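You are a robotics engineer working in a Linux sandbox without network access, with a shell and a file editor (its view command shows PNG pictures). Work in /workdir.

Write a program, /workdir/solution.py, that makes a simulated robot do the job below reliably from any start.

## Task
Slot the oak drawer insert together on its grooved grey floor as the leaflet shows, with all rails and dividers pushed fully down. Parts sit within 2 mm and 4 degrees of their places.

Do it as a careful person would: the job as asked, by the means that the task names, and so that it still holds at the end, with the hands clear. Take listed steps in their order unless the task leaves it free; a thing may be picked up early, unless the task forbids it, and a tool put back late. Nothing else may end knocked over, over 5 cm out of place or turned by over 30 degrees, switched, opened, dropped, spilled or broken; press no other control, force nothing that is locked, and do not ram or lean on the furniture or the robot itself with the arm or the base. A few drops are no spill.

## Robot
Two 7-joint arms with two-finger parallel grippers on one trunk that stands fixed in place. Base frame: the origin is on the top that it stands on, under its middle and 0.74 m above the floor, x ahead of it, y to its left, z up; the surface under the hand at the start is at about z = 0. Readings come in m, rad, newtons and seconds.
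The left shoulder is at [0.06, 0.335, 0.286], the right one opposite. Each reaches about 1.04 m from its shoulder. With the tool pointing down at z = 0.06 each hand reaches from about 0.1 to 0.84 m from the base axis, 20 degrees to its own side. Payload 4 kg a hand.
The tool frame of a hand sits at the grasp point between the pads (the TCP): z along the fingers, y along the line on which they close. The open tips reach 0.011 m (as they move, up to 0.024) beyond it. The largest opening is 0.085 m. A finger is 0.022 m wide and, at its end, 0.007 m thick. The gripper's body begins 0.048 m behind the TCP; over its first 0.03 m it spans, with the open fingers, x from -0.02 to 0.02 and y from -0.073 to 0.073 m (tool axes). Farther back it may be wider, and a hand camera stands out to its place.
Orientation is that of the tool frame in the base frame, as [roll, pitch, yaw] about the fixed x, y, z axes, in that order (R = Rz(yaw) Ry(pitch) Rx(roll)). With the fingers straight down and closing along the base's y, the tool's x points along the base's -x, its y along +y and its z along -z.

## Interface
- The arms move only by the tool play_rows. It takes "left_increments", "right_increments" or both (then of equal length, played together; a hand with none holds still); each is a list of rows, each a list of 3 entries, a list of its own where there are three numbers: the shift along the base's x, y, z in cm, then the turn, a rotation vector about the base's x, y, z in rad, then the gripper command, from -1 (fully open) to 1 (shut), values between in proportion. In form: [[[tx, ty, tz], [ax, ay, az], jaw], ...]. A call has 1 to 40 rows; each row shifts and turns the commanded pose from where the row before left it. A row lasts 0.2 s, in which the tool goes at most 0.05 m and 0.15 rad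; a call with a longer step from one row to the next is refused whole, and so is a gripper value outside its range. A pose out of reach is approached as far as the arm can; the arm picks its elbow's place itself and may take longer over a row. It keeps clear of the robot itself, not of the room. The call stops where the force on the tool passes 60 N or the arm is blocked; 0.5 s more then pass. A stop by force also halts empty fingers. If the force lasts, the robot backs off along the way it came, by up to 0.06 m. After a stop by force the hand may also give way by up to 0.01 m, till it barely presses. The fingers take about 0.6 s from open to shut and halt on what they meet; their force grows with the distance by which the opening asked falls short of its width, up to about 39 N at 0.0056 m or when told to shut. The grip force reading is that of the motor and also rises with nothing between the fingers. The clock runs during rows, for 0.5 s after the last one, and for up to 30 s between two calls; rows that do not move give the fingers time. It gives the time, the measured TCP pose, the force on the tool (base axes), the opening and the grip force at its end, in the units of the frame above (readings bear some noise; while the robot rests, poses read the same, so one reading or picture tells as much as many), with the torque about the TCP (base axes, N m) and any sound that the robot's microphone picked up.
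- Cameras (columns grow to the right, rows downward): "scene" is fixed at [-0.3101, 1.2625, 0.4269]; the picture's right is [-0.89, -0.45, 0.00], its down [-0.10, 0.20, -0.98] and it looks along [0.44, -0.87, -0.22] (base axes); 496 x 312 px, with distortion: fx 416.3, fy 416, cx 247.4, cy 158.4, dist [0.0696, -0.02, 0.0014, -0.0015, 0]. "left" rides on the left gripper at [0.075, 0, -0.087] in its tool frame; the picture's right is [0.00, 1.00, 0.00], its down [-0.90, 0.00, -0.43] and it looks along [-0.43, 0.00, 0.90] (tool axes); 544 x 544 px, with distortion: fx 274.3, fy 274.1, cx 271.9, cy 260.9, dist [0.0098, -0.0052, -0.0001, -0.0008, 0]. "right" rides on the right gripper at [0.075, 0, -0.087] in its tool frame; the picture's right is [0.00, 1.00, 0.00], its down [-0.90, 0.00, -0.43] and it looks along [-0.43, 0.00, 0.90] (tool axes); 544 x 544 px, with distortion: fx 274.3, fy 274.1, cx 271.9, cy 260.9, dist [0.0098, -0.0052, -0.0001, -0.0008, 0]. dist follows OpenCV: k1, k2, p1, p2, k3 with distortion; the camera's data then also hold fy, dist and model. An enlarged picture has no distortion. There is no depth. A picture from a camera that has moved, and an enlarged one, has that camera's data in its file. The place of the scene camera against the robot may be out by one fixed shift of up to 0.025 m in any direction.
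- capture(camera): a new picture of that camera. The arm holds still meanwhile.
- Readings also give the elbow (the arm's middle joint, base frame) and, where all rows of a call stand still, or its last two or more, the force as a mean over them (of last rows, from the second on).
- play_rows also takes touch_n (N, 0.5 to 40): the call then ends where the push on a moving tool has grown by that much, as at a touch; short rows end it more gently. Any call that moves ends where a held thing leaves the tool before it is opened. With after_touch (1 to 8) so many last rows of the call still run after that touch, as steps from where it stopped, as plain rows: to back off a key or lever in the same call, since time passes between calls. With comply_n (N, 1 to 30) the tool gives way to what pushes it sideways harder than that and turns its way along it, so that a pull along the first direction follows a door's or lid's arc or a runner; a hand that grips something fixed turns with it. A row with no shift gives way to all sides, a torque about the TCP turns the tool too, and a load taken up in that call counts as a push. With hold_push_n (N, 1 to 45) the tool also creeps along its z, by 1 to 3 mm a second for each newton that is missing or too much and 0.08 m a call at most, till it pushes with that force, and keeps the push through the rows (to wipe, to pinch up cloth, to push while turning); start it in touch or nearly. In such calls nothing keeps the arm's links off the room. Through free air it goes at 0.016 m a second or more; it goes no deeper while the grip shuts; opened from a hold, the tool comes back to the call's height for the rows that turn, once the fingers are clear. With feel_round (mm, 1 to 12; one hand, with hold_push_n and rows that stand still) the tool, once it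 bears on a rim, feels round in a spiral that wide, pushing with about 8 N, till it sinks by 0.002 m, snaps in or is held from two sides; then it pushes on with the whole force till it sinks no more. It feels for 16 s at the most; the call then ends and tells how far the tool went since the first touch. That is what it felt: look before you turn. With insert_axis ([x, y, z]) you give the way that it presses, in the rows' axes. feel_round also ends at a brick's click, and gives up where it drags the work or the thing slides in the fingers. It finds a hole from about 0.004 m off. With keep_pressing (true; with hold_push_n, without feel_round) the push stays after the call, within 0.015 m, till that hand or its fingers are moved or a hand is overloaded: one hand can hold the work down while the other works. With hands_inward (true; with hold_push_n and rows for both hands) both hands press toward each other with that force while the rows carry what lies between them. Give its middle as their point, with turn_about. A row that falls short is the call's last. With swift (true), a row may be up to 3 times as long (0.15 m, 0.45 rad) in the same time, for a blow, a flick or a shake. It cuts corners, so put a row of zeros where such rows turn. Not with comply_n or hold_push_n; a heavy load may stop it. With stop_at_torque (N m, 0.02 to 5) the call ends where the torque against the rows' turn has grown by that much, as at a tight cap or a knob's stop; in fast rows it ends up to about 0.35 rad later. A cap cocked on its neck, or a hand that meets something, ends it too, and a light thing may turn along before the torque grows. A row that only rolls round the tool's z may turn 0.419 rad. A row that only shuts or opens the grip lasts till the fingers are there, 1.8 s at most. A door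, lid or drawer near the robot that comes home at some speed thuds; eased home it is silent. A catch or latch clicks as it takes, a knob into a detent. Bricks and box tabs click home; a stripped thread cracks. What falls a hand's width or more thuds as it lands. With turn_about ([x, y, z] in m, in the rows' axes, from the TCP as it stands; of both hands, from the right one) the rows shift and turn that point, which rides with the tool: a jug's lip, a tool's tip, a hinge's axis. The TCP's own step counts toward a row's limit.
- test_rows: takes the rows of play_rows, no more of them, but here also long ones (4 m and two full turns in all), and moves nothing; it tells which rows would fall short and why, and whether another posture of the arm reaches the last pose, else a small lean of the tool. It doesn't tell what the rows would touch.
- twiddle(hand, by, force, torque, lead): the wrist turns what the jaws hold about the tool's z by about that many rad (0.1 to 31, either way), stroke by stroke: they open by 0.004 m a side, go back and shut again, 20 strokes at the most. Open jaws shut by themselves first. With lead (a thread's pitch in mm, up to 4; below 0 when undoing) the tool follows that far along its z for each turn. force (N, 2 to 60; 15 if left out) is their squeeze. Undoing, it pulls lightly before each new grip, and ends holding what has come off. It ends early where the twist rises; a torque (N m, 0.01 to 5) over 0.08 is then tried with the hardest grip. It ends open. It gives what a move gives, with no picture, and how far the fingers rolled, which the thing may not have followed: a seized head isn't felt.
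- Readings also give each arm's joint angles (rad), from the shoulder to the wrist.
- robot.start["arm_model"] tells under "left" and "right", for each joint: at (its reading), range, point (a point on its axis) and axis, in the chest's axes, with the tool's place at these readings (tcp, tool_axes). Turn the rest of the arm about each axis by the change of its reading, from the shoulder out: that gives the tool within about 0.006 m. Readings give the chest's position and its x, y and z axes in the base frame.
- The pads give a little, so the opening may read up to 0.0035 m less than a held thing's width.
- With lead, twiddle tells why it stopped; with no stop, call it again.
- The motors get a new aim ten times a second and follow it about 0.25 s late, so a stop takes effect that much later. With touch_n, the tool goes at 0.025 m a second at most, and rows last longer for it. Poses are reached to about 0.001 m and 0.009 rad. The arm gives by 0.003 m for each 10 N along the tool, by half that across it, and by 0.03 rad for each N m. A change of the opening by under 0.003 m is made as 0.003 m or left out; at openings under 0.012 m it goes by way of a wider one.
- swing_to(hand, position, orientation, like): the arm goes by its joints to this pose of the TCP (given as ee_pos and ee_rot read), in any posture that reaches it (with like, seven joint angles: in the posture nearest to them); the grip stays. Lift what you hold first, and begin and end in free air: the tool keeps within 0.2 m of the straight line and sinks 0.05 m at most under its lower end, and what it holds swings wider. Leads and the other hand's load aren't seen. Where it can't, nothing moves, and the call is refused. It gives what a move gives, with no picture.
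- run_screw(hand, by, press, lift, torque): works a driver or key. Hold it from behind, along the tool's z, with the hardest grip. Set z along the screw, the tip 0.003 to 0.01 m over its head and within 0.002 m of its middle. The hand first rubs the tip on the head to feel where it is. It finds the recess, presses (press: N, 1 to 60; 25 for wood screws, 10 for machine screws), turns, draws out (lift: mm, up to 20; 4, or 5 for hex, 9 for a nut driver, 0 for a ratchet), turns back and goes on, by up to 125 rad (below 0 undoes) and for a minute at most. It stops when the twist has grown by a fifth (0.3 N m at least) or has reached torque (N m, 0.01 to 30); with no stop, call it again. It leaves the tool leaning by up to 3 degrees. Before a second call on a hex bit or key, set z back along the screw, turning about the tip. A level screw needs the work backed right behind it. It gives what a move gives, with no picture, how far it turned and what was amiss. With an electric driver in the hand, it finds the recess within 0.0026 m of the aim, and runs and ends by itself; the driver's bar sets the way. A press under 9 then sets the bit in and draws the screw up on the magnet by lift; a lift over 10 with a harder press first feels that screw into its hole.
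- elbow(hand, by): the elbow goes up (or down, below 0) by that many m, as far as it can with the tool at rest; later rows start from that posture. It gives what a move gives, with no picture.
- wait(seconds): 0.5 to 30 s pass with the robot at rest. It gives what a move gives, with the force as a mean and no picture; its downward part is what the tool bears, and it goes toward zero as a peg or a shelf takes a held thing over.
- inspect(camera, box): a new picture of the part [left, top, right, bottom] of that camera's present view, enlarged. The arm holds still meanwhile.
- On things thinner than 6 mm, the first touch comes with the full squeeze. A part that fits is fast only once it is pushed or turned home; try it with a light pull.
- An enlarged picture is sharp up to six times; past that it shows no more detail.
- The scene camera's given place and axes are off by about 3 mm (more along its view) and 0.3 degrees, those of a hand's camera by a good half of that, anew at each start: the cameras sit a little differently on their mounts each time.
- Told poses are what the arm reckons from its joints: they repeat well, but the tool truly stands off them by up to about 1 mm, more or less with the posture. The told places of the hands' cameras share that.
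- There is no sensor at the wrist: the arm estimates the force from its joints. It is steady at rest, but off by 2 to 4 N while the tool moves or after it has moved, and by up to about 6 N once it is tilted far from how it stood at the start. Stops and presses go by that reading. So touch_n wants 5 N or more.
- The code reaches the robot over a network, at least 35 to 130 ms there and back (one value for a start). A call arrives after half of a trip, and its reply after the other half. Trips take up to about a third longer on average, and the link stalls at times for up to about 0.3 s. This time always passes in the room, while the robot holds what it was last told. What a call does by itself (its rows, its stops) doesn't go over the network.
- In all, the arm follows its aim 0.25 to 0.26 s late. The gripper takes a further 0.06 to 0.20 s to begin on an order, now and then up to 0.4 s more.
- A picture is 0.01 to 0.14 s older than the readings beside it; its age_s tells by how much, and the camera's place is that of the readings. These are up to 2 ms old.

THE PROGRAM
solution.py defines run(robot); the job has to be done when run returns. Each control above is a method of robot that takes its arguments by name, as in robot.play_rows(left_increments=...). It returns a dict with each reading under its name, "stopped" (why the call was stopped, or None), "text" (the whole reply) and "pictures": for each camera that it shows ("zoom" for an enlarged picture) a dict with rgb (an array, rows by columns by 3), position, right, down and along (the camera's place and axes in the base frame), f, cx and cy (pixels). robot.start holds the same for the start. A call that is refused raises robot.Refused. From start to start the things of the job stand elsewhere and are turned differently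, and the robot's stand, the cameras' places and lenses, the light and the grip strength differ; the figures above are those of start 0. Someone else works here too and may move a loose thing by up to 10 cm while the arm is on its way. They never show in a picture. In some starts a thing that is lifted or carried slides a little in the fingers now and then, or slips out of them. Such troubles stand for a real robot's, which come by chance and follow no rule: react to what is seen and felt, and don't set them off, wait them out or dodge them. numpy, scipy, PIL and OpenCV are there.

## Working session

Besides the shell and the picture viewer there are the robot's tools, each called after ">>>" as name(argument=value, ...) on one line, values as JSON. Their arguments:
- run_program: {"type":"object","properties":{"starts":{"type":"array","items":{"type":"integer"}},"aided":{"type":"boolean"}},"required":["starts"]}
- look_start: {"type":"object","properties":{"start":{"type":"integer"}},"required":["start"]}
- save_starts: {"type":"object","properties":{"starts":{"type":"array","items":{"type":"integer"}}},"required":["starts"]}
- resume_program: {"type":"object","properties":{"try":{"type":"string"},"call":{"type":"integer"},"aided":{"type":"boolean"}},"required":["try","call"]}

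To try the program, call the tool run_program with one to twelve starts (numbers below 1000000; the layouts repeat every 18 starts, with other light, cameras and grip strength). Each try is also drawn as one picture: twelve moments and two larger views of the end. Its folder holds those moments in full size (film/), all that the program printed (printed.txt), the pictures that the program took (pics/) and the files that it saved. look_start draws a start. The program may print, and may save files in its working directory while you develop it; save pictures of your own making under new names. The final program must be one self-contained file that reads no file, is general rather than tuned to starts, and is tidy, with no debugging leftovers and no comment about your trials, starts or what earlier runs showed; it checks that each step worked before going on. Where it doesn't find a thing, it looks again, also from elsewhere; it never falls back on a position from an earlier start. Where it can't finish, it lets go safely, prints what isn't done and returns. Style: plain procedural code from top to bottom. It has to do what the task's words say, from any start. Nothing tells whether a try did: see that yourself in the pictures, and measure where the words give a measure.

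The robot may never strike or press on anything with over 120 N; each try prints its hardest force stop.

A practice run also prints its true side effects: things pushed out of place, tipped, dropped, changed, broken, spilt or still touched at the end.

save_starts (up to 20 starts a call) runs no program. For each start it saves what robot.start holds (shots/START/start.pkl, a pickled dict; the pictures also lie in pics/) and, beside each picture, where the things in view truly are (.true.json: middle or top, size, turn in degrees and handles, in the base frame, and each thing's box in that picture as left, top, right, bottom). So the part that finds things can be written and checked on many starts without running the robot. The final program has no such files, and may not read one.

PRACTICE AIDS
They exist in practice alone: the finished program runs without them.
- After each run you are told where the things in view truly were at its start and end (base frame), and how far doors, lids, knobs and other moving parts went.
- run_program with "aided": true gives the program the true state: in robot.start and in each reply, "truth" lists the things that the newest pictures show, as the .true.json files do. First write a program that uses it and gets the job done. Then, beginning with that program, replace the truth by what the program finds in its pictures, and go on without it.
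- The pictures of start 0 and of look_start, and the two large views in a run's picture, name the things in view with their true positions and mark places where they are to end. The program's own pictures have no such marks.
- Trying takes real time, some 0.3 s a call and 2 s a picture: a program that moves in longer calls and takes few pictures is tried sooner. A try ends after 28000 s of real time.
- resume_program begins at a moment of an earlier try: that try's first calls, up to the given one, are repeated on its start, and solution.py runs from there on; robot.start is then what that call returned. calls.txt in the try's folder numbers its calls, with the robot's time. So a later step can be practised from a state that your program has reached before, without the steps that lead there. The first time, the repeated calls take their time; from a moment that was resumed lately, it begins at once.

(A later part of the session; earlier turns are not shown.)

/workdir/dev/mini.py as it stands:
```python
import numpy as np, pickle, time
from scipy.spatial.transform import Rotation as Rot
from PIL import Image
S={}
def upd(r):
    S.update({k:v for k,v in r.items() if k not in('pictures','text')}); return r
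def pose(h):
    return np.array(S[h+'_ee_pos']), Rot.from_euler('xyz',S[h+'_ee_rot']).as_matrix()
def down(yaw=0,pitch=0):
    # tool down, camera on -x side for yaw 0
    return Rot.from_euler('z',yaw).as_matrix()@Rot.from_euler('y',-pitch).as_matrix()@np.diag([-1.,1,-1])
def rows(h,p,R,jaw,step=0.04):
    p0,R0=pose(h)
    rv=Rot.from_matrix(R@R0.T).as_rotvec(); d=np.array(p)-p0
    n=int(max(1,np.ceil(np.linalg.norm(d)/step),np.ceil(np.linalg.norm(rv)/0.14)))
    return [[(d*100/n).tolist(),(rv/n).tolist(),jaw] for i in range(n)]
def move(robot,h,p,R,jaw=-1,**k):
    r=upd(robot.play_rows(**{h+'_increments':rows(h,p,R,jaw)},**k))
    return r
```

>>> run_program(starts=[0], aided=true)

```text
start 0: the program ran to its end; ended at 6 s after 9 calls; force stops 0; side effects: none; picture: runs/002_start0/film.png
truly, at the start (base frame, m): grooved insert floor middle [0.344, 0.068, 0.006], turned -91.0 degrees; cross rail middle [0.42, -0.19, 0.034], turned 0.0 degrees; cross rail middle [0.42, -0.24, 0.034], turned 0.0 degrees; cross rail middle [0.42, -0.29, 0.034], turned 0.0 degrees; long rail middle [0.392, 0.478, 0.032], turned -1.0 degrees; long rail middle [0.39, 0.428, 0.032], turned -1.0 degrees; long rail middle [0.389, 0.378, 0.032], turned -1.0 degrees; long rail middle [0.388, 0.328, 0.032], turned -1.0 degrees; short dark divider middle [0.077, -0.086, 0.023], turned -114.0 degrees; short dark divider middle [0.114, -0.184, 0.023], turned -179.0 degrees; short dark divider middle [0.22, -0.299, 0.032], turned 140.0 degrees; short dark divider middle [0.241, -0.404, 0.006], turned 133.0 degrees; drawer insert leaflet middle [0.575, 0.065, 0.133], turned -90.0 degrees; small carcass door middle [0.729, -0.111, 0.191], turned to 0.0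 degrees (shut 0.0, open 100.0); cross rail board middle [0.375, -0.265, 0.009], turned -90.0 degrees; front left foot stem middle [0.79, 0.04, 0.402], slid to -0.0 (shut 0.0, open 0.01)
truly, at the end (base frame, m): grooved insert floor middle [0.344, 0.068, 0.006], turned -91.0 degrees; cross rail middle [0.42, -0.19, 0.034], turned 0.0 degrees; cross rail middle [0.42, -0.24, 0.034], turned 0.0 degrees; cross rail middle [0.42, -0.29, 0.034], turned 0.0 degrees; long rail middle [0.392, 0.478, 0.032], turned -1.0 degrees; long rail middle [0.39, 0.428, 0.032], turned -1.0 degrees; long rail middle [0.389, 0.378, 0.032], turned -1.0 degrees; long rail middle [0.388, 0.328, 0.032], turned -1.0 degrees; short dark divider middle [0.077, -0.086, 0.023], turned -114.0 degrees; short dark divider middle [0.114, -0.184, 0.023], turned -179.0 degrees; short dark divider middle [0.22, -0.299, 0.032], turned 140.0 degrees; short dark divider middle [0.241, -0.404, 0.006], turned 133.0 degrees; drawer insert leaflet middle [0.575, 0.065, 0.133], turned -90.0 degrees; cross rail board middle [0.375, -0.265, 0.009], turned -90.0 degrees; small carcass door middle [0.729, -0.111, 0.191], turned to 0.0 degrees (shut 0.0, open 100.0); long rail board middle [0.39, 0.403, 0.009], turned -91.0 degrees
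truly, parts that move: small carcass door turns from 0 (shut) to 100 (open) degrees: 0 at the start, 0 to 0 on the way, 0 at the end; front left foot stem slides from 0 (shut) to 10 (open) mm: -0 at the start, -0 to -0 on the way, -0 at the end; front left foot turns from 0 (shut) to 720 (open) degrees: -0 at the start, -0 to -0 on the way, -0 at the end
, 0.402])]
{'name': 'grooved insert floor', 'centre': [0.344, 0.068, 0.006], 'size': [0.3, 0.224, 0.012], 'yaw': -91.0, 'tilt': 0, 'foot_top_z': [0.0, 0.012]}
time: 2.4
left_ee_pos: [0.4258, 0.1746, 0.3319]
left_ee_rot: [3.141, 0.0, -3.14]
left_contact_force: [0.0, 0.0, 0.0]
left_wrist_torque: [0.02, 0.01, -0.03]
left_finger_gap: 0.0851
left_grip_force: 0.1
left_joint angles: [-0.021, 0.255, -0.548, 1.524, 0.133, 1.4, 2.604]
left_elbow: [0.163, 0.3389, 0.6939]
right_ee_pos: [0.3512, -0.3005, 0.3001]
right_ee_rot: [3.14, 0.0, 3.141]
right_contact_force: [-1.0, 0.6, -0.5]
right_wrist_torque: [0.12, -0.13, 0.14]
right_finger_gap: 0.0851
right_grip_force: 0.0
right_joint angles: [-0.466, -0.002, -0.553, 1.885, -0.002, 1.257, 3.053]
right_elbow: [0.0539, -0.3338, 0.707]
right joints allow a turn about the tool's z of: [6.109, 0.0]
chest position: [0.0, 0.0002, 0.2859]
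chest axes: [[1.0, 0.0, 0.0], [0.0, 1.0, 0.0], [0.0, 0.0, 1.0]] dict_keys(['stopped', 'text', 'time', 'left_ee_pos', 'left_ee_rot', 'left_contact_force', 'left_wrist_torque', 'left_finger_gap', 'left_grip_force', 'left_joint angles', 'left_elbow', 'right_ee_pos', 'right_ee_rot', 'right_contact_force', 'right_wrist_torque', 'right_finger_gap', 'right_grip_force', 'right_joint angles', 'right_elbow', "right joints allow a turn about the tool's z of", 'chest position', 'chest axes', 'truth', 'pictures']) dict_keys([])
time: 5.1
left_ee_pos: [0.3993, 0.0643, 0.2501]
left_ee_rot: [-3.136, 0.901, -3.136]
left_contact_force: [0.5, 4.2, 2.2]
left_wrist_torque: [-0.72, 0.32, -0.29]
left_finger_gap: 0.0851
left_grip_force: 0.0
left_joint angles: [0.913, 0.253, -0.361, 2.265, 1.4, 0.944, 0.81]
left_elbow: [0.1281, 0.2522, 0.694]
right_ee_pos: [0.3512, -0.3006, 0.3002]
right_ee_rot: [3.141, 0.0, 3.14]
right_contact_force: [-1.0, 0.5, -0.5]
right_wrist_torque: [0.13, -0.13, 0.13]
right_finger_gap: 0.0851
right_grip_force: 0.2
right_joint angles: [-0.466, -0.002, -0.553, 1.885, -0.002, 1.257, 3.053]
right_elbow: [0.0539, -0.3338, 0.707]
left joints allow a turn about the tool's z of: [2.269, -3.84]
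chest position: [0.0, 0.0002, 0.2859]
chest axes: [[1.0, 0.0, 0.0], [0.0, 1.0, 0.0], [0.0, 0.0, 1.0]]
taken
3.63 times; it has an f, cx and cy of its own {'position': array([0.2851, 0.0645, 0.2452]), 'right': array([-6.0e-04,  1.0e+00, -3.3e-03]), 'down': array([0.2245, 0.0033, 0.9744]), 'along': array([ 9.744e-01, -1.000e-04, -2.245e-01]), 'f': 995.0, 'cx': -246.1, 'cy': 329.5, 'age_s': 0.035, 'rgb': (544, 544, 3)}
```

```bash
cd /workdir; ls -R runs/002_start0 | head -60; cat runs/002_start0/calls.txt
```

```text
runs/002_start0:
calls.txt
film
film.png
pics
printed.txt
solution.py

runs/002_start0/film:
00_0s.png
01_0s.png
02_0s.png
03_5s.png
04_5s.png
05_5s.png
06_5s.png
07_5s.png
08_5s.png
09_6s.png
10_6s.png
11_6s.png

runs/002_start0/pics:
000_left.json
000_left.png
000_right.json
000_right.png
000_scene.json
000_scene.png
004_left.json
004_left.png
005_zoom.json
005_zoom.png
006_zoom.json
006_zoom.png
007_zoom.json
007_zoom.png
008_zoom.json
008_zoom.png
009_zoom.json
009_zoom.png
010_zoom.json
010_zoom.png
1 2.4 s play_rows
2 5.1 s play_rows
3 5.2 s capture
4 5.4 s inspect
5 5.5 s inspect
6 5.6 s inspect
7 5.8 s inspect
8 5.9 s inspect
9 6.0 s inspect
```

View /workdir/runs/002_start0/pics/004_left.png

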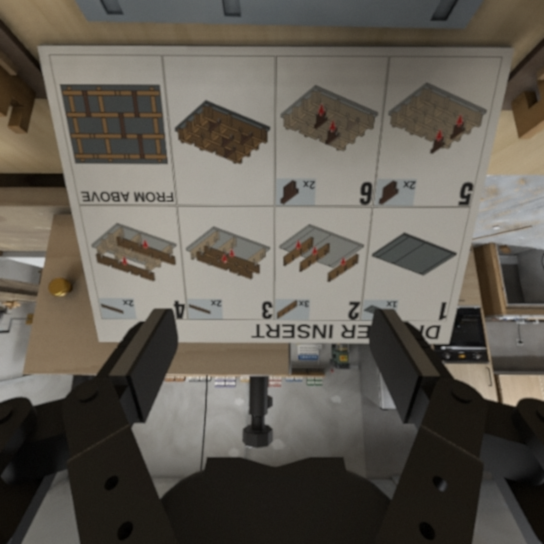

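```bash
cd /workdir; python3 -c "
from PIL import Image
W=Image.new('RGB',(544*3,544*2))
n=5
for i in range(3):
    for j in range(2):
        W.paste(Image.open(f'runs/002_start0/pics/{n:03d}_zoom.png'),(i*544,j*544)); n+=1
W.rotate(180).save('/tmp/a.png')
"
```

```text
(no output)
```

View /tmp/a.png

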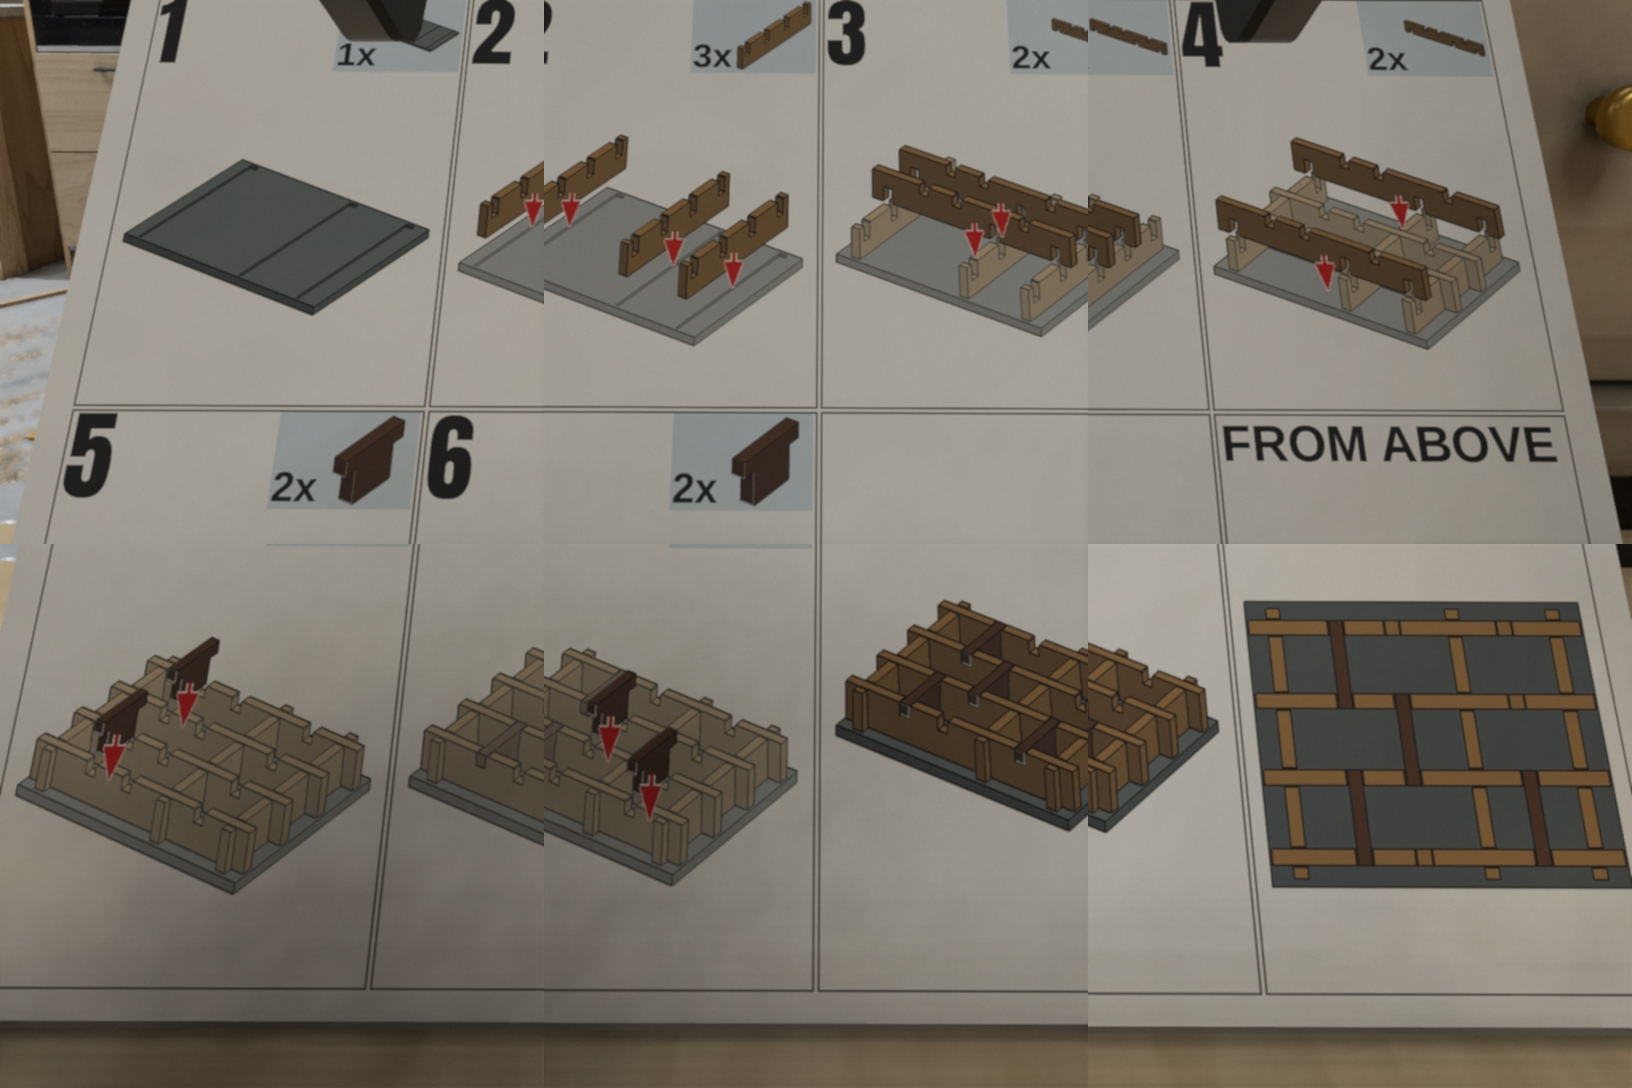

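```bash
cd /workdir; cat >> dev/mini.py <<'E'
CAMP=np.array([0.075,0,-0.087]); 
def look(robot,h,eye,target,up):
    # up: direction of picture-up in base
    eye=np.array(eye,float); a=np.array(target)-eye; a/=np.linalg.norm(a)
    dn=-np.array(up,float); dn-=a*(dn@a); dn/=np.linalg.norm(dn); rt=np.cross(dn,a)
    C=np.array([rt,dn,a]).T
    s,c=0.43,np.sqrt(1-0.43**2)
    Ct=np.array([[0,1,0],[-c,0,-s],[-s,0,c]]).T
    R=C@Ct.T; p=eye-R@CAMP
    try:
        r=upd(robot.swing_to(hand=h,position=p.tolist(),orientation=Rot.from_matrix(R).as_euler('xyz').tolist()))
        print('look',h,p.round(3),r['stopped'],r[h+'_ee_pos'],r[h+'_joint angles'])
    except robot.Refused as e: print('refused',e)
def proj(pic,P):
    d=np.array(P)-pic['position']; z=d@pic['along']
    return np.array([d@pic['right']/z*pic['f']+pic['cx'], d@pic['down']/z*pic['f']+pic['cy']])
def zooms(robot,h,pts,w):
    pic=robot.capture(camera=h)['pictures'][h]
    for P in pts:
        u=proj(pic,P); u=np.clip(u,w/2,544-w/2)
        robot.inspect(camera=h,box=[int(u[0]-w/2),int(u[1]-w/2),int(u[0]-w/2)+w,int(u[1]-w/2)+w])
E
cat > dev/ex1.py <<'E'
def run(robot):
    upd(robot.start)
    look(robot,'left',[0.441,0.545,0.35],[0.441,0.545,0],[-1,0,0])
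    d=np.array([np.cos(0.07),np.sin(0.07),0])
    zooms(robot,'left',[np.array([0.441,0.545,0.012])+d*s for s in(-0.1,0,0.1)],91)
    zooms(robot,'left',[np.array([0.441,0.545,0.012])],260)
    look(robot,'right',[0.33,-0.29,0.33],[0.181,-0.298,0],[-1,0,0])
    zooms(robot,'right',[[0.181,-0.298,0.006],[0.332,-0.394,0.027]],91)
    look(robot,'right',[0.42,-0.42,0.25],[0.42,-0.29,0.03],[0,-1,0])
    zooms(robot,'right',[[0.42+s,-0.29,0.04] for s in(-0.07,0,0.07)],91)
    look(robot,'left',[0.258,0.092,0.35],[0.258,0.092,0],[-1,0,0])
    c,s=np.cos(np.radians(26)),np.sin(np.radians(26))
    zooms(robot,'left',[[0.258+c*a-s*b,0.092+s*a+c*b,0.012] for a,b in[(0.12,0.08),(-0.12,0.08),(-0.12,-0.08),(0.12,-0.08)]],91)
    zooms(robot,'left',[[0.258,0.092,0.012]],300)
E
cat dev/mini.py dev/ex1.py > solution.py
```

```text
(no output)
```

>>> run_program(starts=[14])

```text
start 14: the program ran to its end; ended at 46 s after 24 calls; force stops 0; side effects: none; picture: runs/003_start14/film.png
truly, at the start (base frame, m): grooved insert floor middle [0.258, 0.092, 0.006], turned 26.0 degrees; cross rail middle [0.42, -0.19, 0.034], turned 0.0 degrees; cross rail middle [0.42, -0.24, 0.034], turned 0.0 degrees; cross rail middle [0.42, -0.29, 0.034], turned 0.0 degrees; long rail middle [0.441, 0.545, 0.006], turned 4.0 degrees; long rail middle [0.375, 0.42, 0.032], turned 0.0 degrees; long rail middle [0.375, 0.37, 0.032], turned 0.0 degrees; long rail middle [0.375, 0.32, 0.032], turned 0.0 degrees; short dark divider middle [0.145, -0.146, 0.023], turned -80.0 degrees; short dark divider middle [0.209, -0.122, 0.023], turned -87.0 degrees; short dark divider middle [0.181, -0.298, 0.006], turned -58.0 degrees; short dark divider middle [0.332, -0.394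, 0.027], turned -94.0 degrees; long rail board middle [0.375, 0.395, 0.009], turned -90.0 degrees; drawer insert leaflet middle [0.575, 0.065, 0.133], turned -90.0 degrees; small carcass door middle [0.729, -0.111, 0.191], turned to 0.0 degrees (shut 0.0, open 100.0); cross rail board middle [0.375, -0.265, 0.009], turned -90.0 degrees
truly, at the end (base frame, m): grooved insert floor middle [0.258, 0.092, 0.006], turned 26.0 degrees; cross rail middle [0.42, -0.19, 0.034], turned 0.0 degrees; cross rail middle [0.42, -0.24, 0.034], turned 0.0 degrees; cross rail middle [0.42, -0.29, 0.034], turned 0.0 degrees; long rail middle [0.441, 0.545, 0.006], turned 4.0 degrees; long rail middle [0.375, 0.42, 0.032], turned 0.0 degrees; long rail middle [0.375, 0.37, 0.032], turned 0.0 degrees; long rail middle [0.375, 0.32, 0.032], turned 0.0 degrees; short dark divider middle [0.145, -0.146, 0.023], turned -80.0 degrees; short dark divider middle [0.209, -0.122, 0.023], turned -87.0 degrees; short dark divider middle [0.181, -0.298, 0.006], turned -58.0 degrees; short dark divider middle [0.332, -0.394, 0.027], turned -94.0 degrees; cross rail board middle [0.375, -0.265, 0.009], turned -90.0 degrees; drawer insert leaflet middle [0.575, 0.065, 0.133], turned -90.0 degrees; small carcass door middle [0.729, -0.111, 0.191], turned to 0.0 degrees (shut 0.0, open 100.0); long rail board middle [0.375, 0.395, 0.009], turned -90.0 degrees
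truly, parts that move: small carcass door turns from 0 (shut) to 100 (open) degrees: 0 at the start, 0 to 0 on the way, 0 at the end
look left [0.471 0.545 0.239] None [0.4714, 0.5454, 0.2389] [-0.283, 0.737, 0.199, 1.098, 0.061, 1.723, -2.683]
look right [ 0.312 -0.293  0.217] None [0.3119, -0.2929, 0.2165] [-0.421, 0.831, -0.874, 1.621, 0.225, 1.763, 2.543]
look right [ 0.42  -0.338  0.17 ] None [0.4203, -0.3372, 0.17] [0.564, 0.389, 0.88, 2.012, -0.476, 0.958, -0.993]
look left [0.288 0.092 0.239] None [0.2887, 0.0924, 0.2389] [0.003, 0.546, -0.88, 1.677, 0.08, 1.401, 2.241]
```

```bash
cd /workdir; cat > dev/mont.py <<'E'
import sys
from PIL import Image
# usage: mont.py out cols size files...
out,cols,size=sys.argv[1],int(sys.argv[2]),int(sys.argv[3]); fs=sys.argv[4:]
rows=(len(fs)+cols-1)//cols
W=Image.new('RGB',(size*cols,size*rows))
for i,f in enumerate(fs):
    im=Image.open(f).convert('RGB'); k=size/max(im.size); im=im.resize((int(im.size[0]*k),int(im.size[1]*k)),Image.LANCZOS)
    W.paste(im,((i%cols)*size,(i//cols)*size))
W.save(out)
E
ls runs/003_start14/pics/*zoom.png; python3 dev/mont.py /tmp/a.png 3 544 $(ls runs/003_start14/pics/*zoom.png | sed -n '1,3p;5,9p;10p')
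```

```text
runs/003_start14/pics/004_zoom.png
runs/003_start14/pics/005_zoom.png
runs/003_start14/pics/006_zoom.png
runs/003_start14/pics/008_zoom.png
runs/003_start14/pics/011_zoom.png
runs/003_start14/pics/012_zoom.png
runs/003_start14/pics/016_zoom.png
runs/003_start14/pics/017_zoom.png
runs/003_start14/pics/018_zoom.png
runs/003_start14/pics/022_zoom.png
runs/003_start14/pics/023_zoom.png
runs/003_start14/pics/024_zoom.png
runs/003_start14/pics/025_zoom.png
runs/003_start14/pics/027_zoom.png
```

View /tmp/a.png

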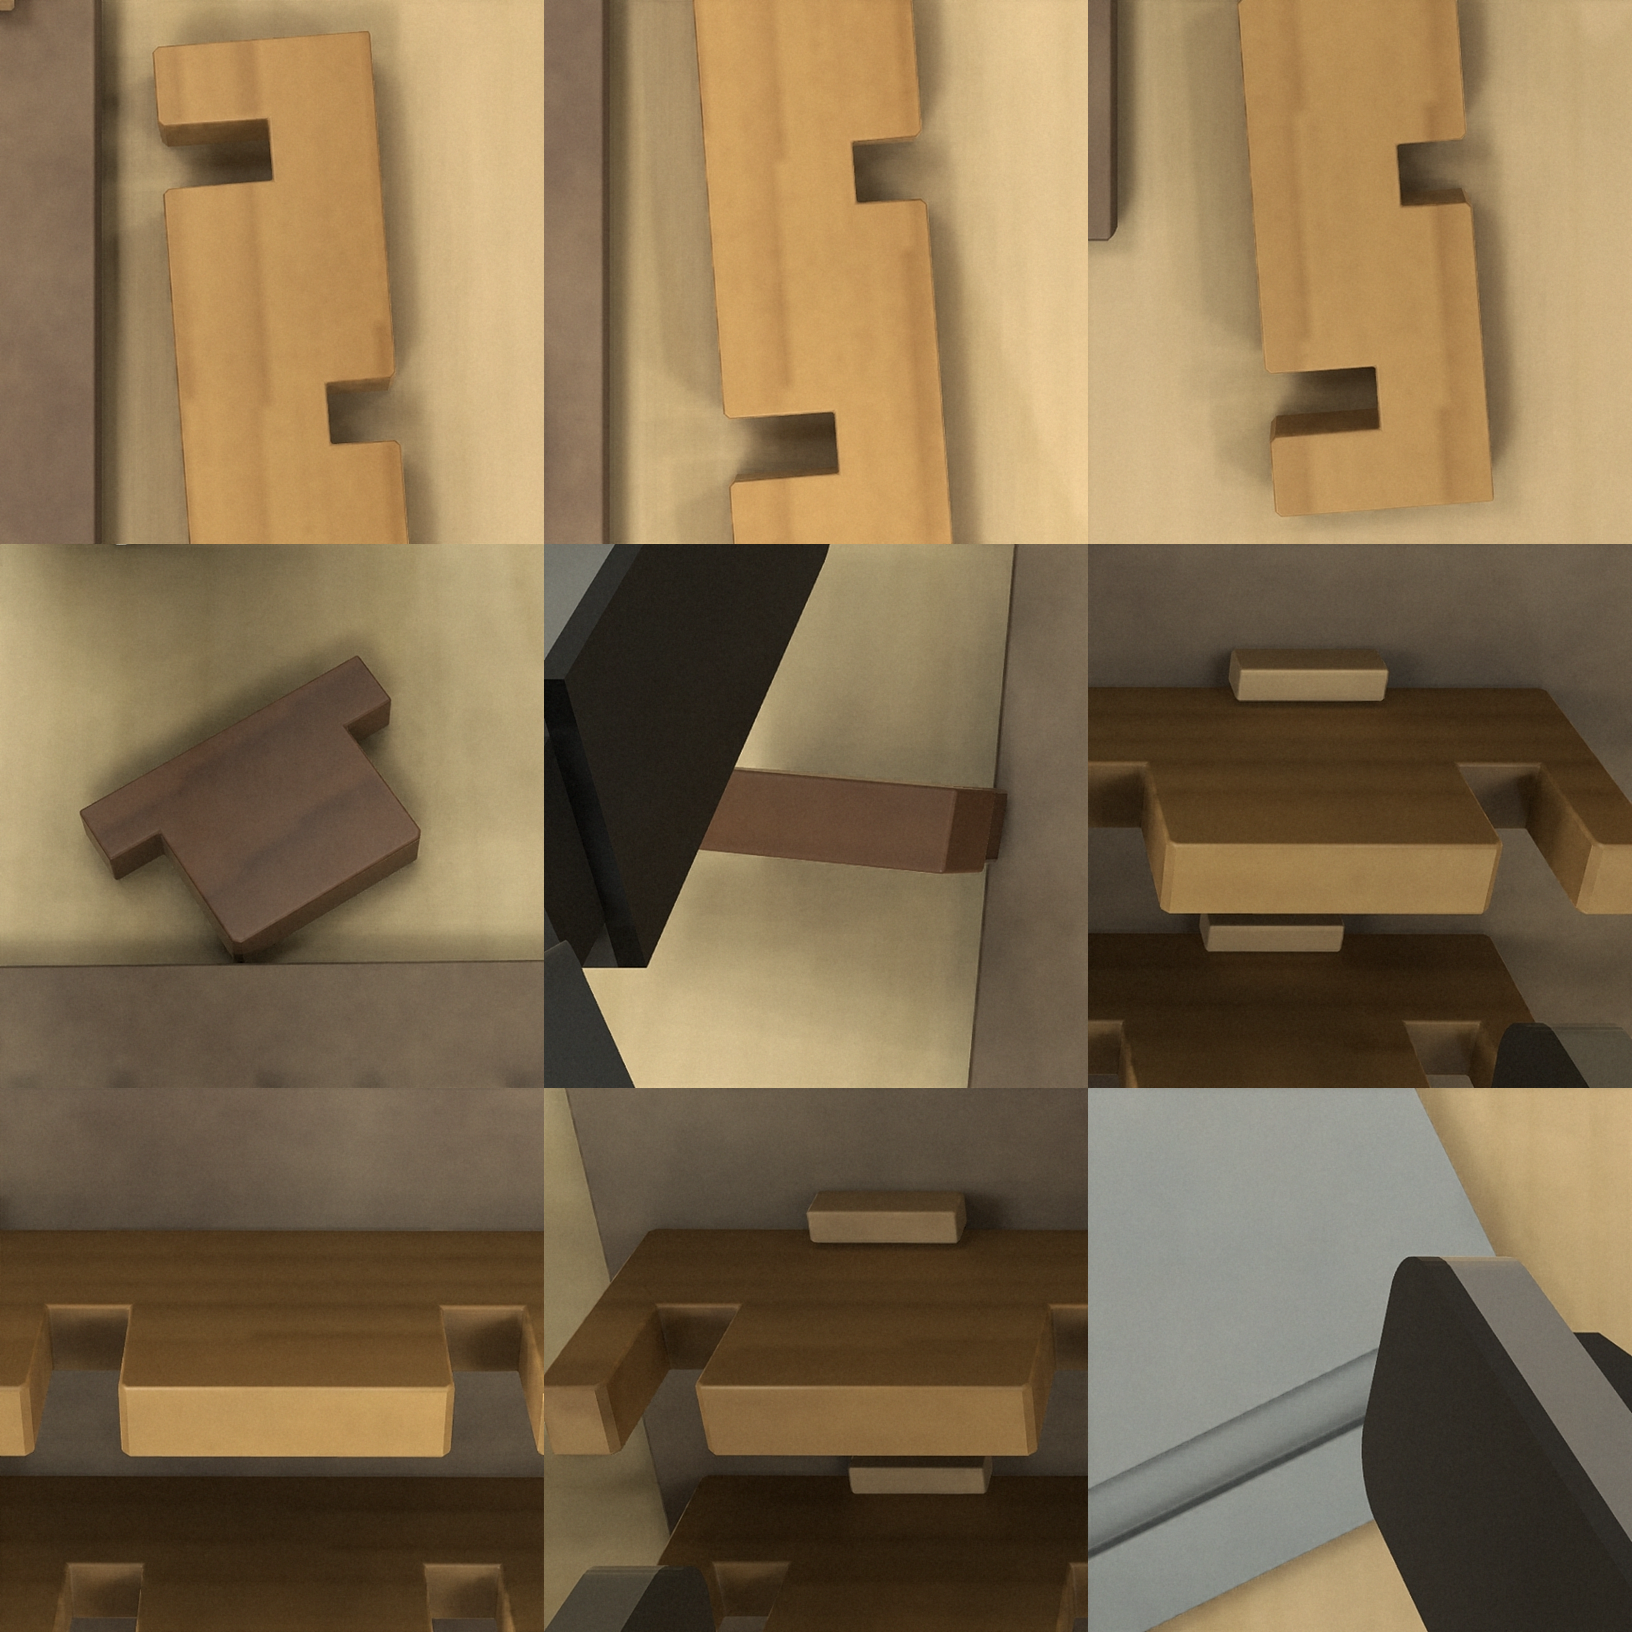

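```bash
cd /workdir; cat > dev/tools.py <<'E'
import json,numpy as np,cv2
from PIL import Image
def load(f):
    j=json.load(open(f.replace('.png','.json')))
    p={k:(np.array(v) if isinstance(v,list) else v) for k,v in j.items()}
    p['rgb']=np.array(Image.open(f).convert('RGB')); return p
def proj(p,P):
    d=np.asarray(P)-p['position']; z=d@p['along']; x=d@p['right']/z; y=d@p['down']/z
    if 'dist' in p:
        k1,k2,p1,p2,k3=p['dist']; r2=x*x+y*y; g=1+k1*r2+k2*r2*r2
        x,y=x*g+2*p1*x*y+p2*(r2+2*x*x), y*g+p1*(r2+2*y*y)+2*p2*x*y
    return np.stack([x*p['f']+p['cx'],y*p.get('fy',p['f'])+p['cy']],-1)
def ortho(p,o,ex,ey,xs,ys):
    X,Y=np.meshgrid(xs,ys); P=np.array(o)+X[...,None]*np.array(ex)+Y[...,None]*np.array(ey)
    u=proj(p,P).astype(np.float32)
    return cv2.remap(p['rgb'],u[...,0],u[...,1],cv2.INTER_LINEAR)
def back(p,u,z):
    u=np.asarray(u,float)
    d=p['along']+((u[...,0]-p['cx'])/p['f'])[...,None]*p['right']+((u[...,1]-p['cy'])/p['f'])[...,None]*p['down']
    return p['position']+d*((z-p['position'][2])/d[...,2])[...,None]
E
cat > /tmp/t.py <<'E'
import sys; sys.path.insert(0,'/workdir/dev')
from tools import *
from scipy.signal import find_peaks
from scipy.ndimage import gaussian_filter1d as g1
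D='runs/003_start14/pics/'
def edges(p,o,ex,ey,lo,hi,at,w=0.002,thr=4):
    xs=np.arange(lo,hi,0.00005); ys=np.linspace(at-w,at+w,21)
    im=ortho(p,o,ex,ey,xs,ys).astype(float).mean(0)
    g=np.linalg.norm(g1(im,3,axis=0,order=1),axis=1)*10
    pk,_=find_peaks(g,height=thr,distance=10,prominence=thr)
    return [(round(xs[i]*1000,2),int(g[i])) for i in pk]
a=np.radians(3.9); ex=[np.cos(a),np.sin(a),0]; ey=[-np.sin(a),np.cos(a),0]; o=[0.441,0.545,0.012]
for n,lo,hi in [(4,-0.152,-0.05),(5,-0.05,0.05),(6,0.05,0.152),(8,-0.155,0.155)]:
    p=load(D+f'{n:03d}_zoom.png')
    print(n,p['f'])
    for at in(-0.012,0.016): print(' along',at,edges(p,o,ex,ey,lo,hi,at,thr=8))
    for at in(-0.126,-0.07,-0.018,0.041,0.083,0.126,-0.1,0.1):
        if lo<at<hi: print(' across',at,edges(p,o,ey,ex,-0.03,0.03,at,thr=8))
p=load(D+'027_zoom.png'); a=np.radians(26); ex=[np.cos(a),np.sin(a),0]; ey=[-np.sin(a),np.cos(a),0]; o=[0.258,0.092,0.012]
im=ortho(p,o,ex,ey,np.arange(-0.16,0.16,0.0004),np.arange(0.12,-0.12,-0.0004))
for n in (23,24,25):
    q=ortho(load(D+f'{n:03d}_zoom.png'),o,ex,ey,np.arange(-0.16,0.16,0.0002),np.arange(0.12,-0.12,-0.0002))
    if n==23: big=cv2.resize(im,q.shape[1::-1])
    m=q.sum(2)>0; big[m]=q[m]
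Image.fromarray(big).save('/tmp/a.png')
E
python3 /tmp/t.py
```

```text
4 1640.7
 along -0.012 [(np.float64(-148.25), 46), (np.float64(-132.1), 106), (np.float64(-122.05), 9), (np.float64(-118.95), 109)]
 along 0.016 [(np.float64(-148.6), 37), (np.float64(-76.9), 65), (np.float64(-76.05), 21), (np.float64(-74.2), 12), (np.float64(-70.55), 9), (np.float64(-63.6), 74)]
 across -0.126 [(np.float64(-29.65), 17), (np.float64(-21.2), 10), (np.float64(0.1), 140), (np.float64(22.05), 43), (np.float64(28.2), 15)]
 across -0.07 [(np.float64(-22.2), 66), (np.float64(8.0), 128), (np.float64(14.8), 8), (np.float64(27.8), 12)]
 across -0.1 [(np.float64(-22.3), 94), (np.float64(22.15), 43), (np.float64(28.4), 14)]
5 1639.2
 along -0.012 [(np.float64(28.05), 22), (np.float64(28.7), 130), (np.float64(38.25), 9), (np.float64(41.75), 109)]
 along 0.016 [(np.float64(-26.7), 78), (np.float64(-25.6), 28), (np.float64(-22.15), 9), (np.float64(-13.45), 79)]
 across -0.018 [(np.float64(-22.05), 88), (np.float64(8.15), 140), (np.float64(13.7), 9), (np.float64(29.0), 10)]
 across 0.041 [(np.float64(-20.45), 18), (np.float64(0.65), 80), (np.float64(22.95), 66), (np.float64(28.7), 17)]
6 1640.7
 along -0.012 [(np.float64(119.1), 163), (np.float64(127.75), 24), (np.float64(132.2), 96), (np.float64(148.35), 27)]
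 along 0.016 [(np.float64(73.9), 65), (np.float64(81.5), 12), (np.float64(83.9), 15), (np.float64(87.05), 72), (np.float64(148.5), 27)]
 across 0.083 [(np.float64(-21.75), 57), (np.float64(8.45), 145), (np.float64(21.3), 22), (np.float64(29.5), 10)]
 across 0.126 [(np.float64(-20.35), 18), (np.float64(0.85), 135), (np.float64(15.7), 9), (np.float64(23.0), 77), (np.float64(28.0), 14)]
 across 0.1 [(np.float64(-21.7), 45), (np.float64(-12.6), 9), (np.float64(15.8), 9), (np.float64(22.75), 59), (np.float64(29.4), 17)]
8 574.8
 along -0.012 [(np.float64(-148.35), 40), (np.float64(-132.95), 14), (np.float64(-132.25), 90), (np.float64(-128.0), 12), (np.float64(-119.2), 93), (np.float64(27.6), 26), (np.float64(28.6), 89), (np.float64(40.6), 18), (np.float64(41.75), 90), (np.float64(118.85), 111), (np.float64(120.0), 21), (np.float64(127.55), 19), (np.float64(131.9), 92), (np.float64(148.1), 25)]
 along 0.016 [(np.float64(-153.3), 9), (np.float64(-149.1), 9), (np.float64(-77.05), 63), (np.float64(-64.0), 61), (np.float64(-26.9), 49), (np.float64(-25.7), 27), (np.float64(-13.85), 48), (np.float64(73.7), 57), (np.float64(83.8), 16), (np.float64(86.75), 99), (np.float64(148.95), 10)]
 across -0.126 [(np.float64(-28.6), 10), (np.float64(-21.05), 12), (np.float64(0.1), 107), (np.float64(0.95), 23), (np.float64(21.8), 32), (np.float64(27.4), 12)]
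 across -0.07 [(np.float64(-22.5), 27), (np.float64(7.95), 90), (np.float64(27.65), 8)]
 across -0.018 [(np.float64(-22.25), 39), (np.float64(8.0), 96), (np.float64(9.05), 16), (np.float64(15.5), 9)]
 across 0.041 [(np.float64(-20.55), 15), (np.float64(0.7), 79), (np.float64(22.8), 59), (np.float64(23.65), 16), (np.float64(28.3), 19)]
 across 0.083 [(np.float64(-22.1), 26), (np.float64(8.25), 115), (np.float64(9.4), 20), (np.float64(21.6), 21), (np.float64(28.8), 9)]
 across 0.126 [(np.float64(-20.25), 14), (np.float64(0.8), 112), (np.float64(1.65), 26), (np.float64(22.75), 59), (np.float64(23.9), 15), (np.float64(29.15), 18)]
 across -0.1 [(np.float64(-22.45), 33), (np.float64(22.0), 37), (np.float64(29.05), 10)]
 across 0.1 [(np.float64(-22.5), 20), (np.float64(-21.8), 72), (np.float64(-12.4), 9), (np.float64(14.8), 10), (np.float64(22.55), 58), (np.float64(23.9), 17), (np.float64(28.65), 12)]
```

View /tmp/a.png

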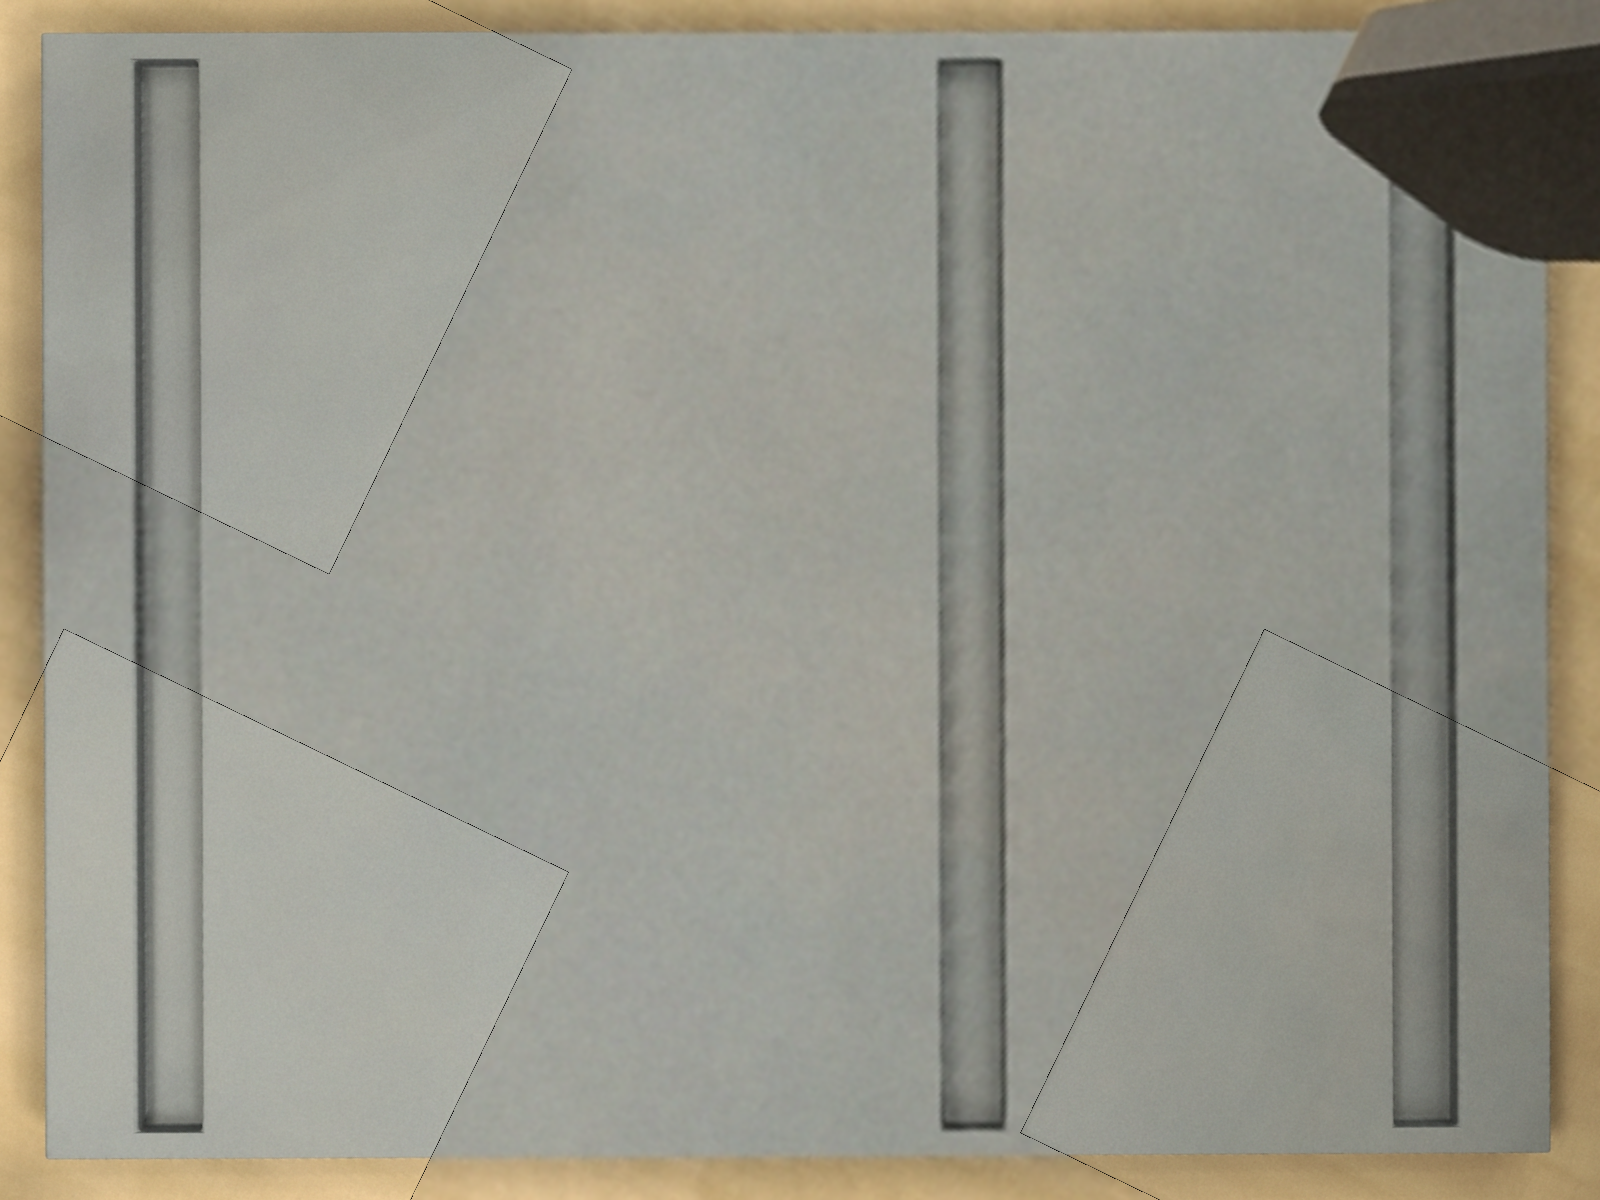

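```bash
cd /workdir; cat runs/003_start14/calls.txt | head -20
python3 -c "
import pickle,numpy as np
for s in (0,5,11):
    d=pickle.load(open(f'shots/{s}/start.pkl','rb'))
    for c in ('left','right'): p=d['pictures'][c]; print(s,c,p['f'],p['fy'],p['cx'],p['cy'],p['dist'])
from scipy.spatial.transform import Rotation as Rot
for s in range(0,18,3):
    d=pickle.load(open(f'shots/{s}/start.pkl','rb'))
    for c in ('left','right'):
        p=d['pictures'][c]; R=Rot.from_euler('xyz',d[c+'_ee_rot']).as_matrix()
        print(s,c,(R.T@(p['position']-d[c+'_ee_pos'])).round(4),(R.T@p['along']).round(3),(R.T@p['right']).round(3), d['arm_model'][c]['point'][0], p['f'])
"
```

```text
1 16.1 s swing_to
2 16.2 s capture
3 16.3 s inspect
4 16.4 s inspect
5 16.5 s inspect
6 16.6 s capture
7 16.7 s inspect
8 18.8 s swing_to
9 18.9 s capture
10 19.0 s inspect
11 19.1 s inspect
12 30.0 s swing_to
13 30.1 s capture
14 30.2 s inspect
15 30.3 s inspect
16 30.4 s inspect
17 45.4 s swing_to
18 45.5 s capture
19 45.6 s inspect
20 45.7 s inspect
0 left 274.3 274.1 271.9 260.9 [ 0.0098 -0.0052 -0.0001 -0.0008  0.    ]
0 right 274.3 274.1 271.9 260.9 [ 0.0098 -0.0052 -0.0001 -0.0008  0.    ]
5 left 274.3 274.1 271.9 260.9 [ 0.0098 -0.0052 -0.0001 -0.0008  0.    ]
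5 right 274.3 274.1 271.9 260.9 [ 0.0098 -0.0052 -0.0001 -0.0008  0.    ]
11 left 274.3 274.1 271.9 260.9 [ 0.0098 -0.0052 -0.0001 -0.0008  0.    ]
11 right 274.3 274.1 271.9 260.9 [ 0.0098 -0.0052 -0.0001 -0.0008  0.    ]
0 left [ 0.0744 -0.0001 -0.0871] [-0.43  -0.001  0.903] [-0.     1.     0.001] [0.06, 0.33, -0.1283] 274.3
0 right [ 0.0743  0.     -0.0875] [-0.43  -0.001  0.903] [-0.     1.     0.001] [0.06, -0.33, -0.1283] 274.3
3 left [ 0.0749  0.0006 -0.0869] [-0.431  0.001  0.903] [ 0.     1.    -0.001] [0.06, 0.33, -0.1283] 274.3
3 right [ 0.0752  0.0006 -0.0873] [-0.431  0.001  0.902] [-0.001  1.    -0.001] [0.06, -0.33, -0.1283] 274.3
6 left [ 0.0743  0.0003 -0.087 ] [-0.429 -0.001  0.903] [-0.001  1.     0.   ] [0.06, 0.33, -0.1283] 274.3
6 right [ 0.0747  0.0007 -0.0873] [-0.431  0.     0.902] [-0.002  1.    -0.001] [0.06, -0.33, -0.1283] 274.3
9 left [ 0.0753 -0.0006 -0.0874] [-0.429 -0.     0.903] [-0.  1.  0.] [0.06, 0.33, -0.1283] 274.3
9 right [ 0.0746 -0.0007 -0.0879] [-0.428 -0.001  0.904] [-0.001  1.     0.001] [0.06, -0.33, -0.1283] 274.3
12 left [ 0.0763  0.0001 -0.087 ] [-0.431 -0.     0.902] [0.001 1.    0.001] [0.06, 0.33, -0.1283] 274.3
12 right [ 0.076  -0.0006 -0.0876] [-0.431 -0.     0.902] [-0.  1.  0.] [0.06, -0.33, -0.1283] 274.3
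15 left [ 0.0754  0.0003 -0.0871] [-0.431  0.     0.903] [-0.     1.    -0.001] [0.06, 0.33, -0.1283] 274.3
15 right [ 0.0756 -0.0004 -0.0878] [-0.431  0.002  0.902] [ 0.     1.    -0.002] [0.06, -0.33, -0.1283] 274.3
```

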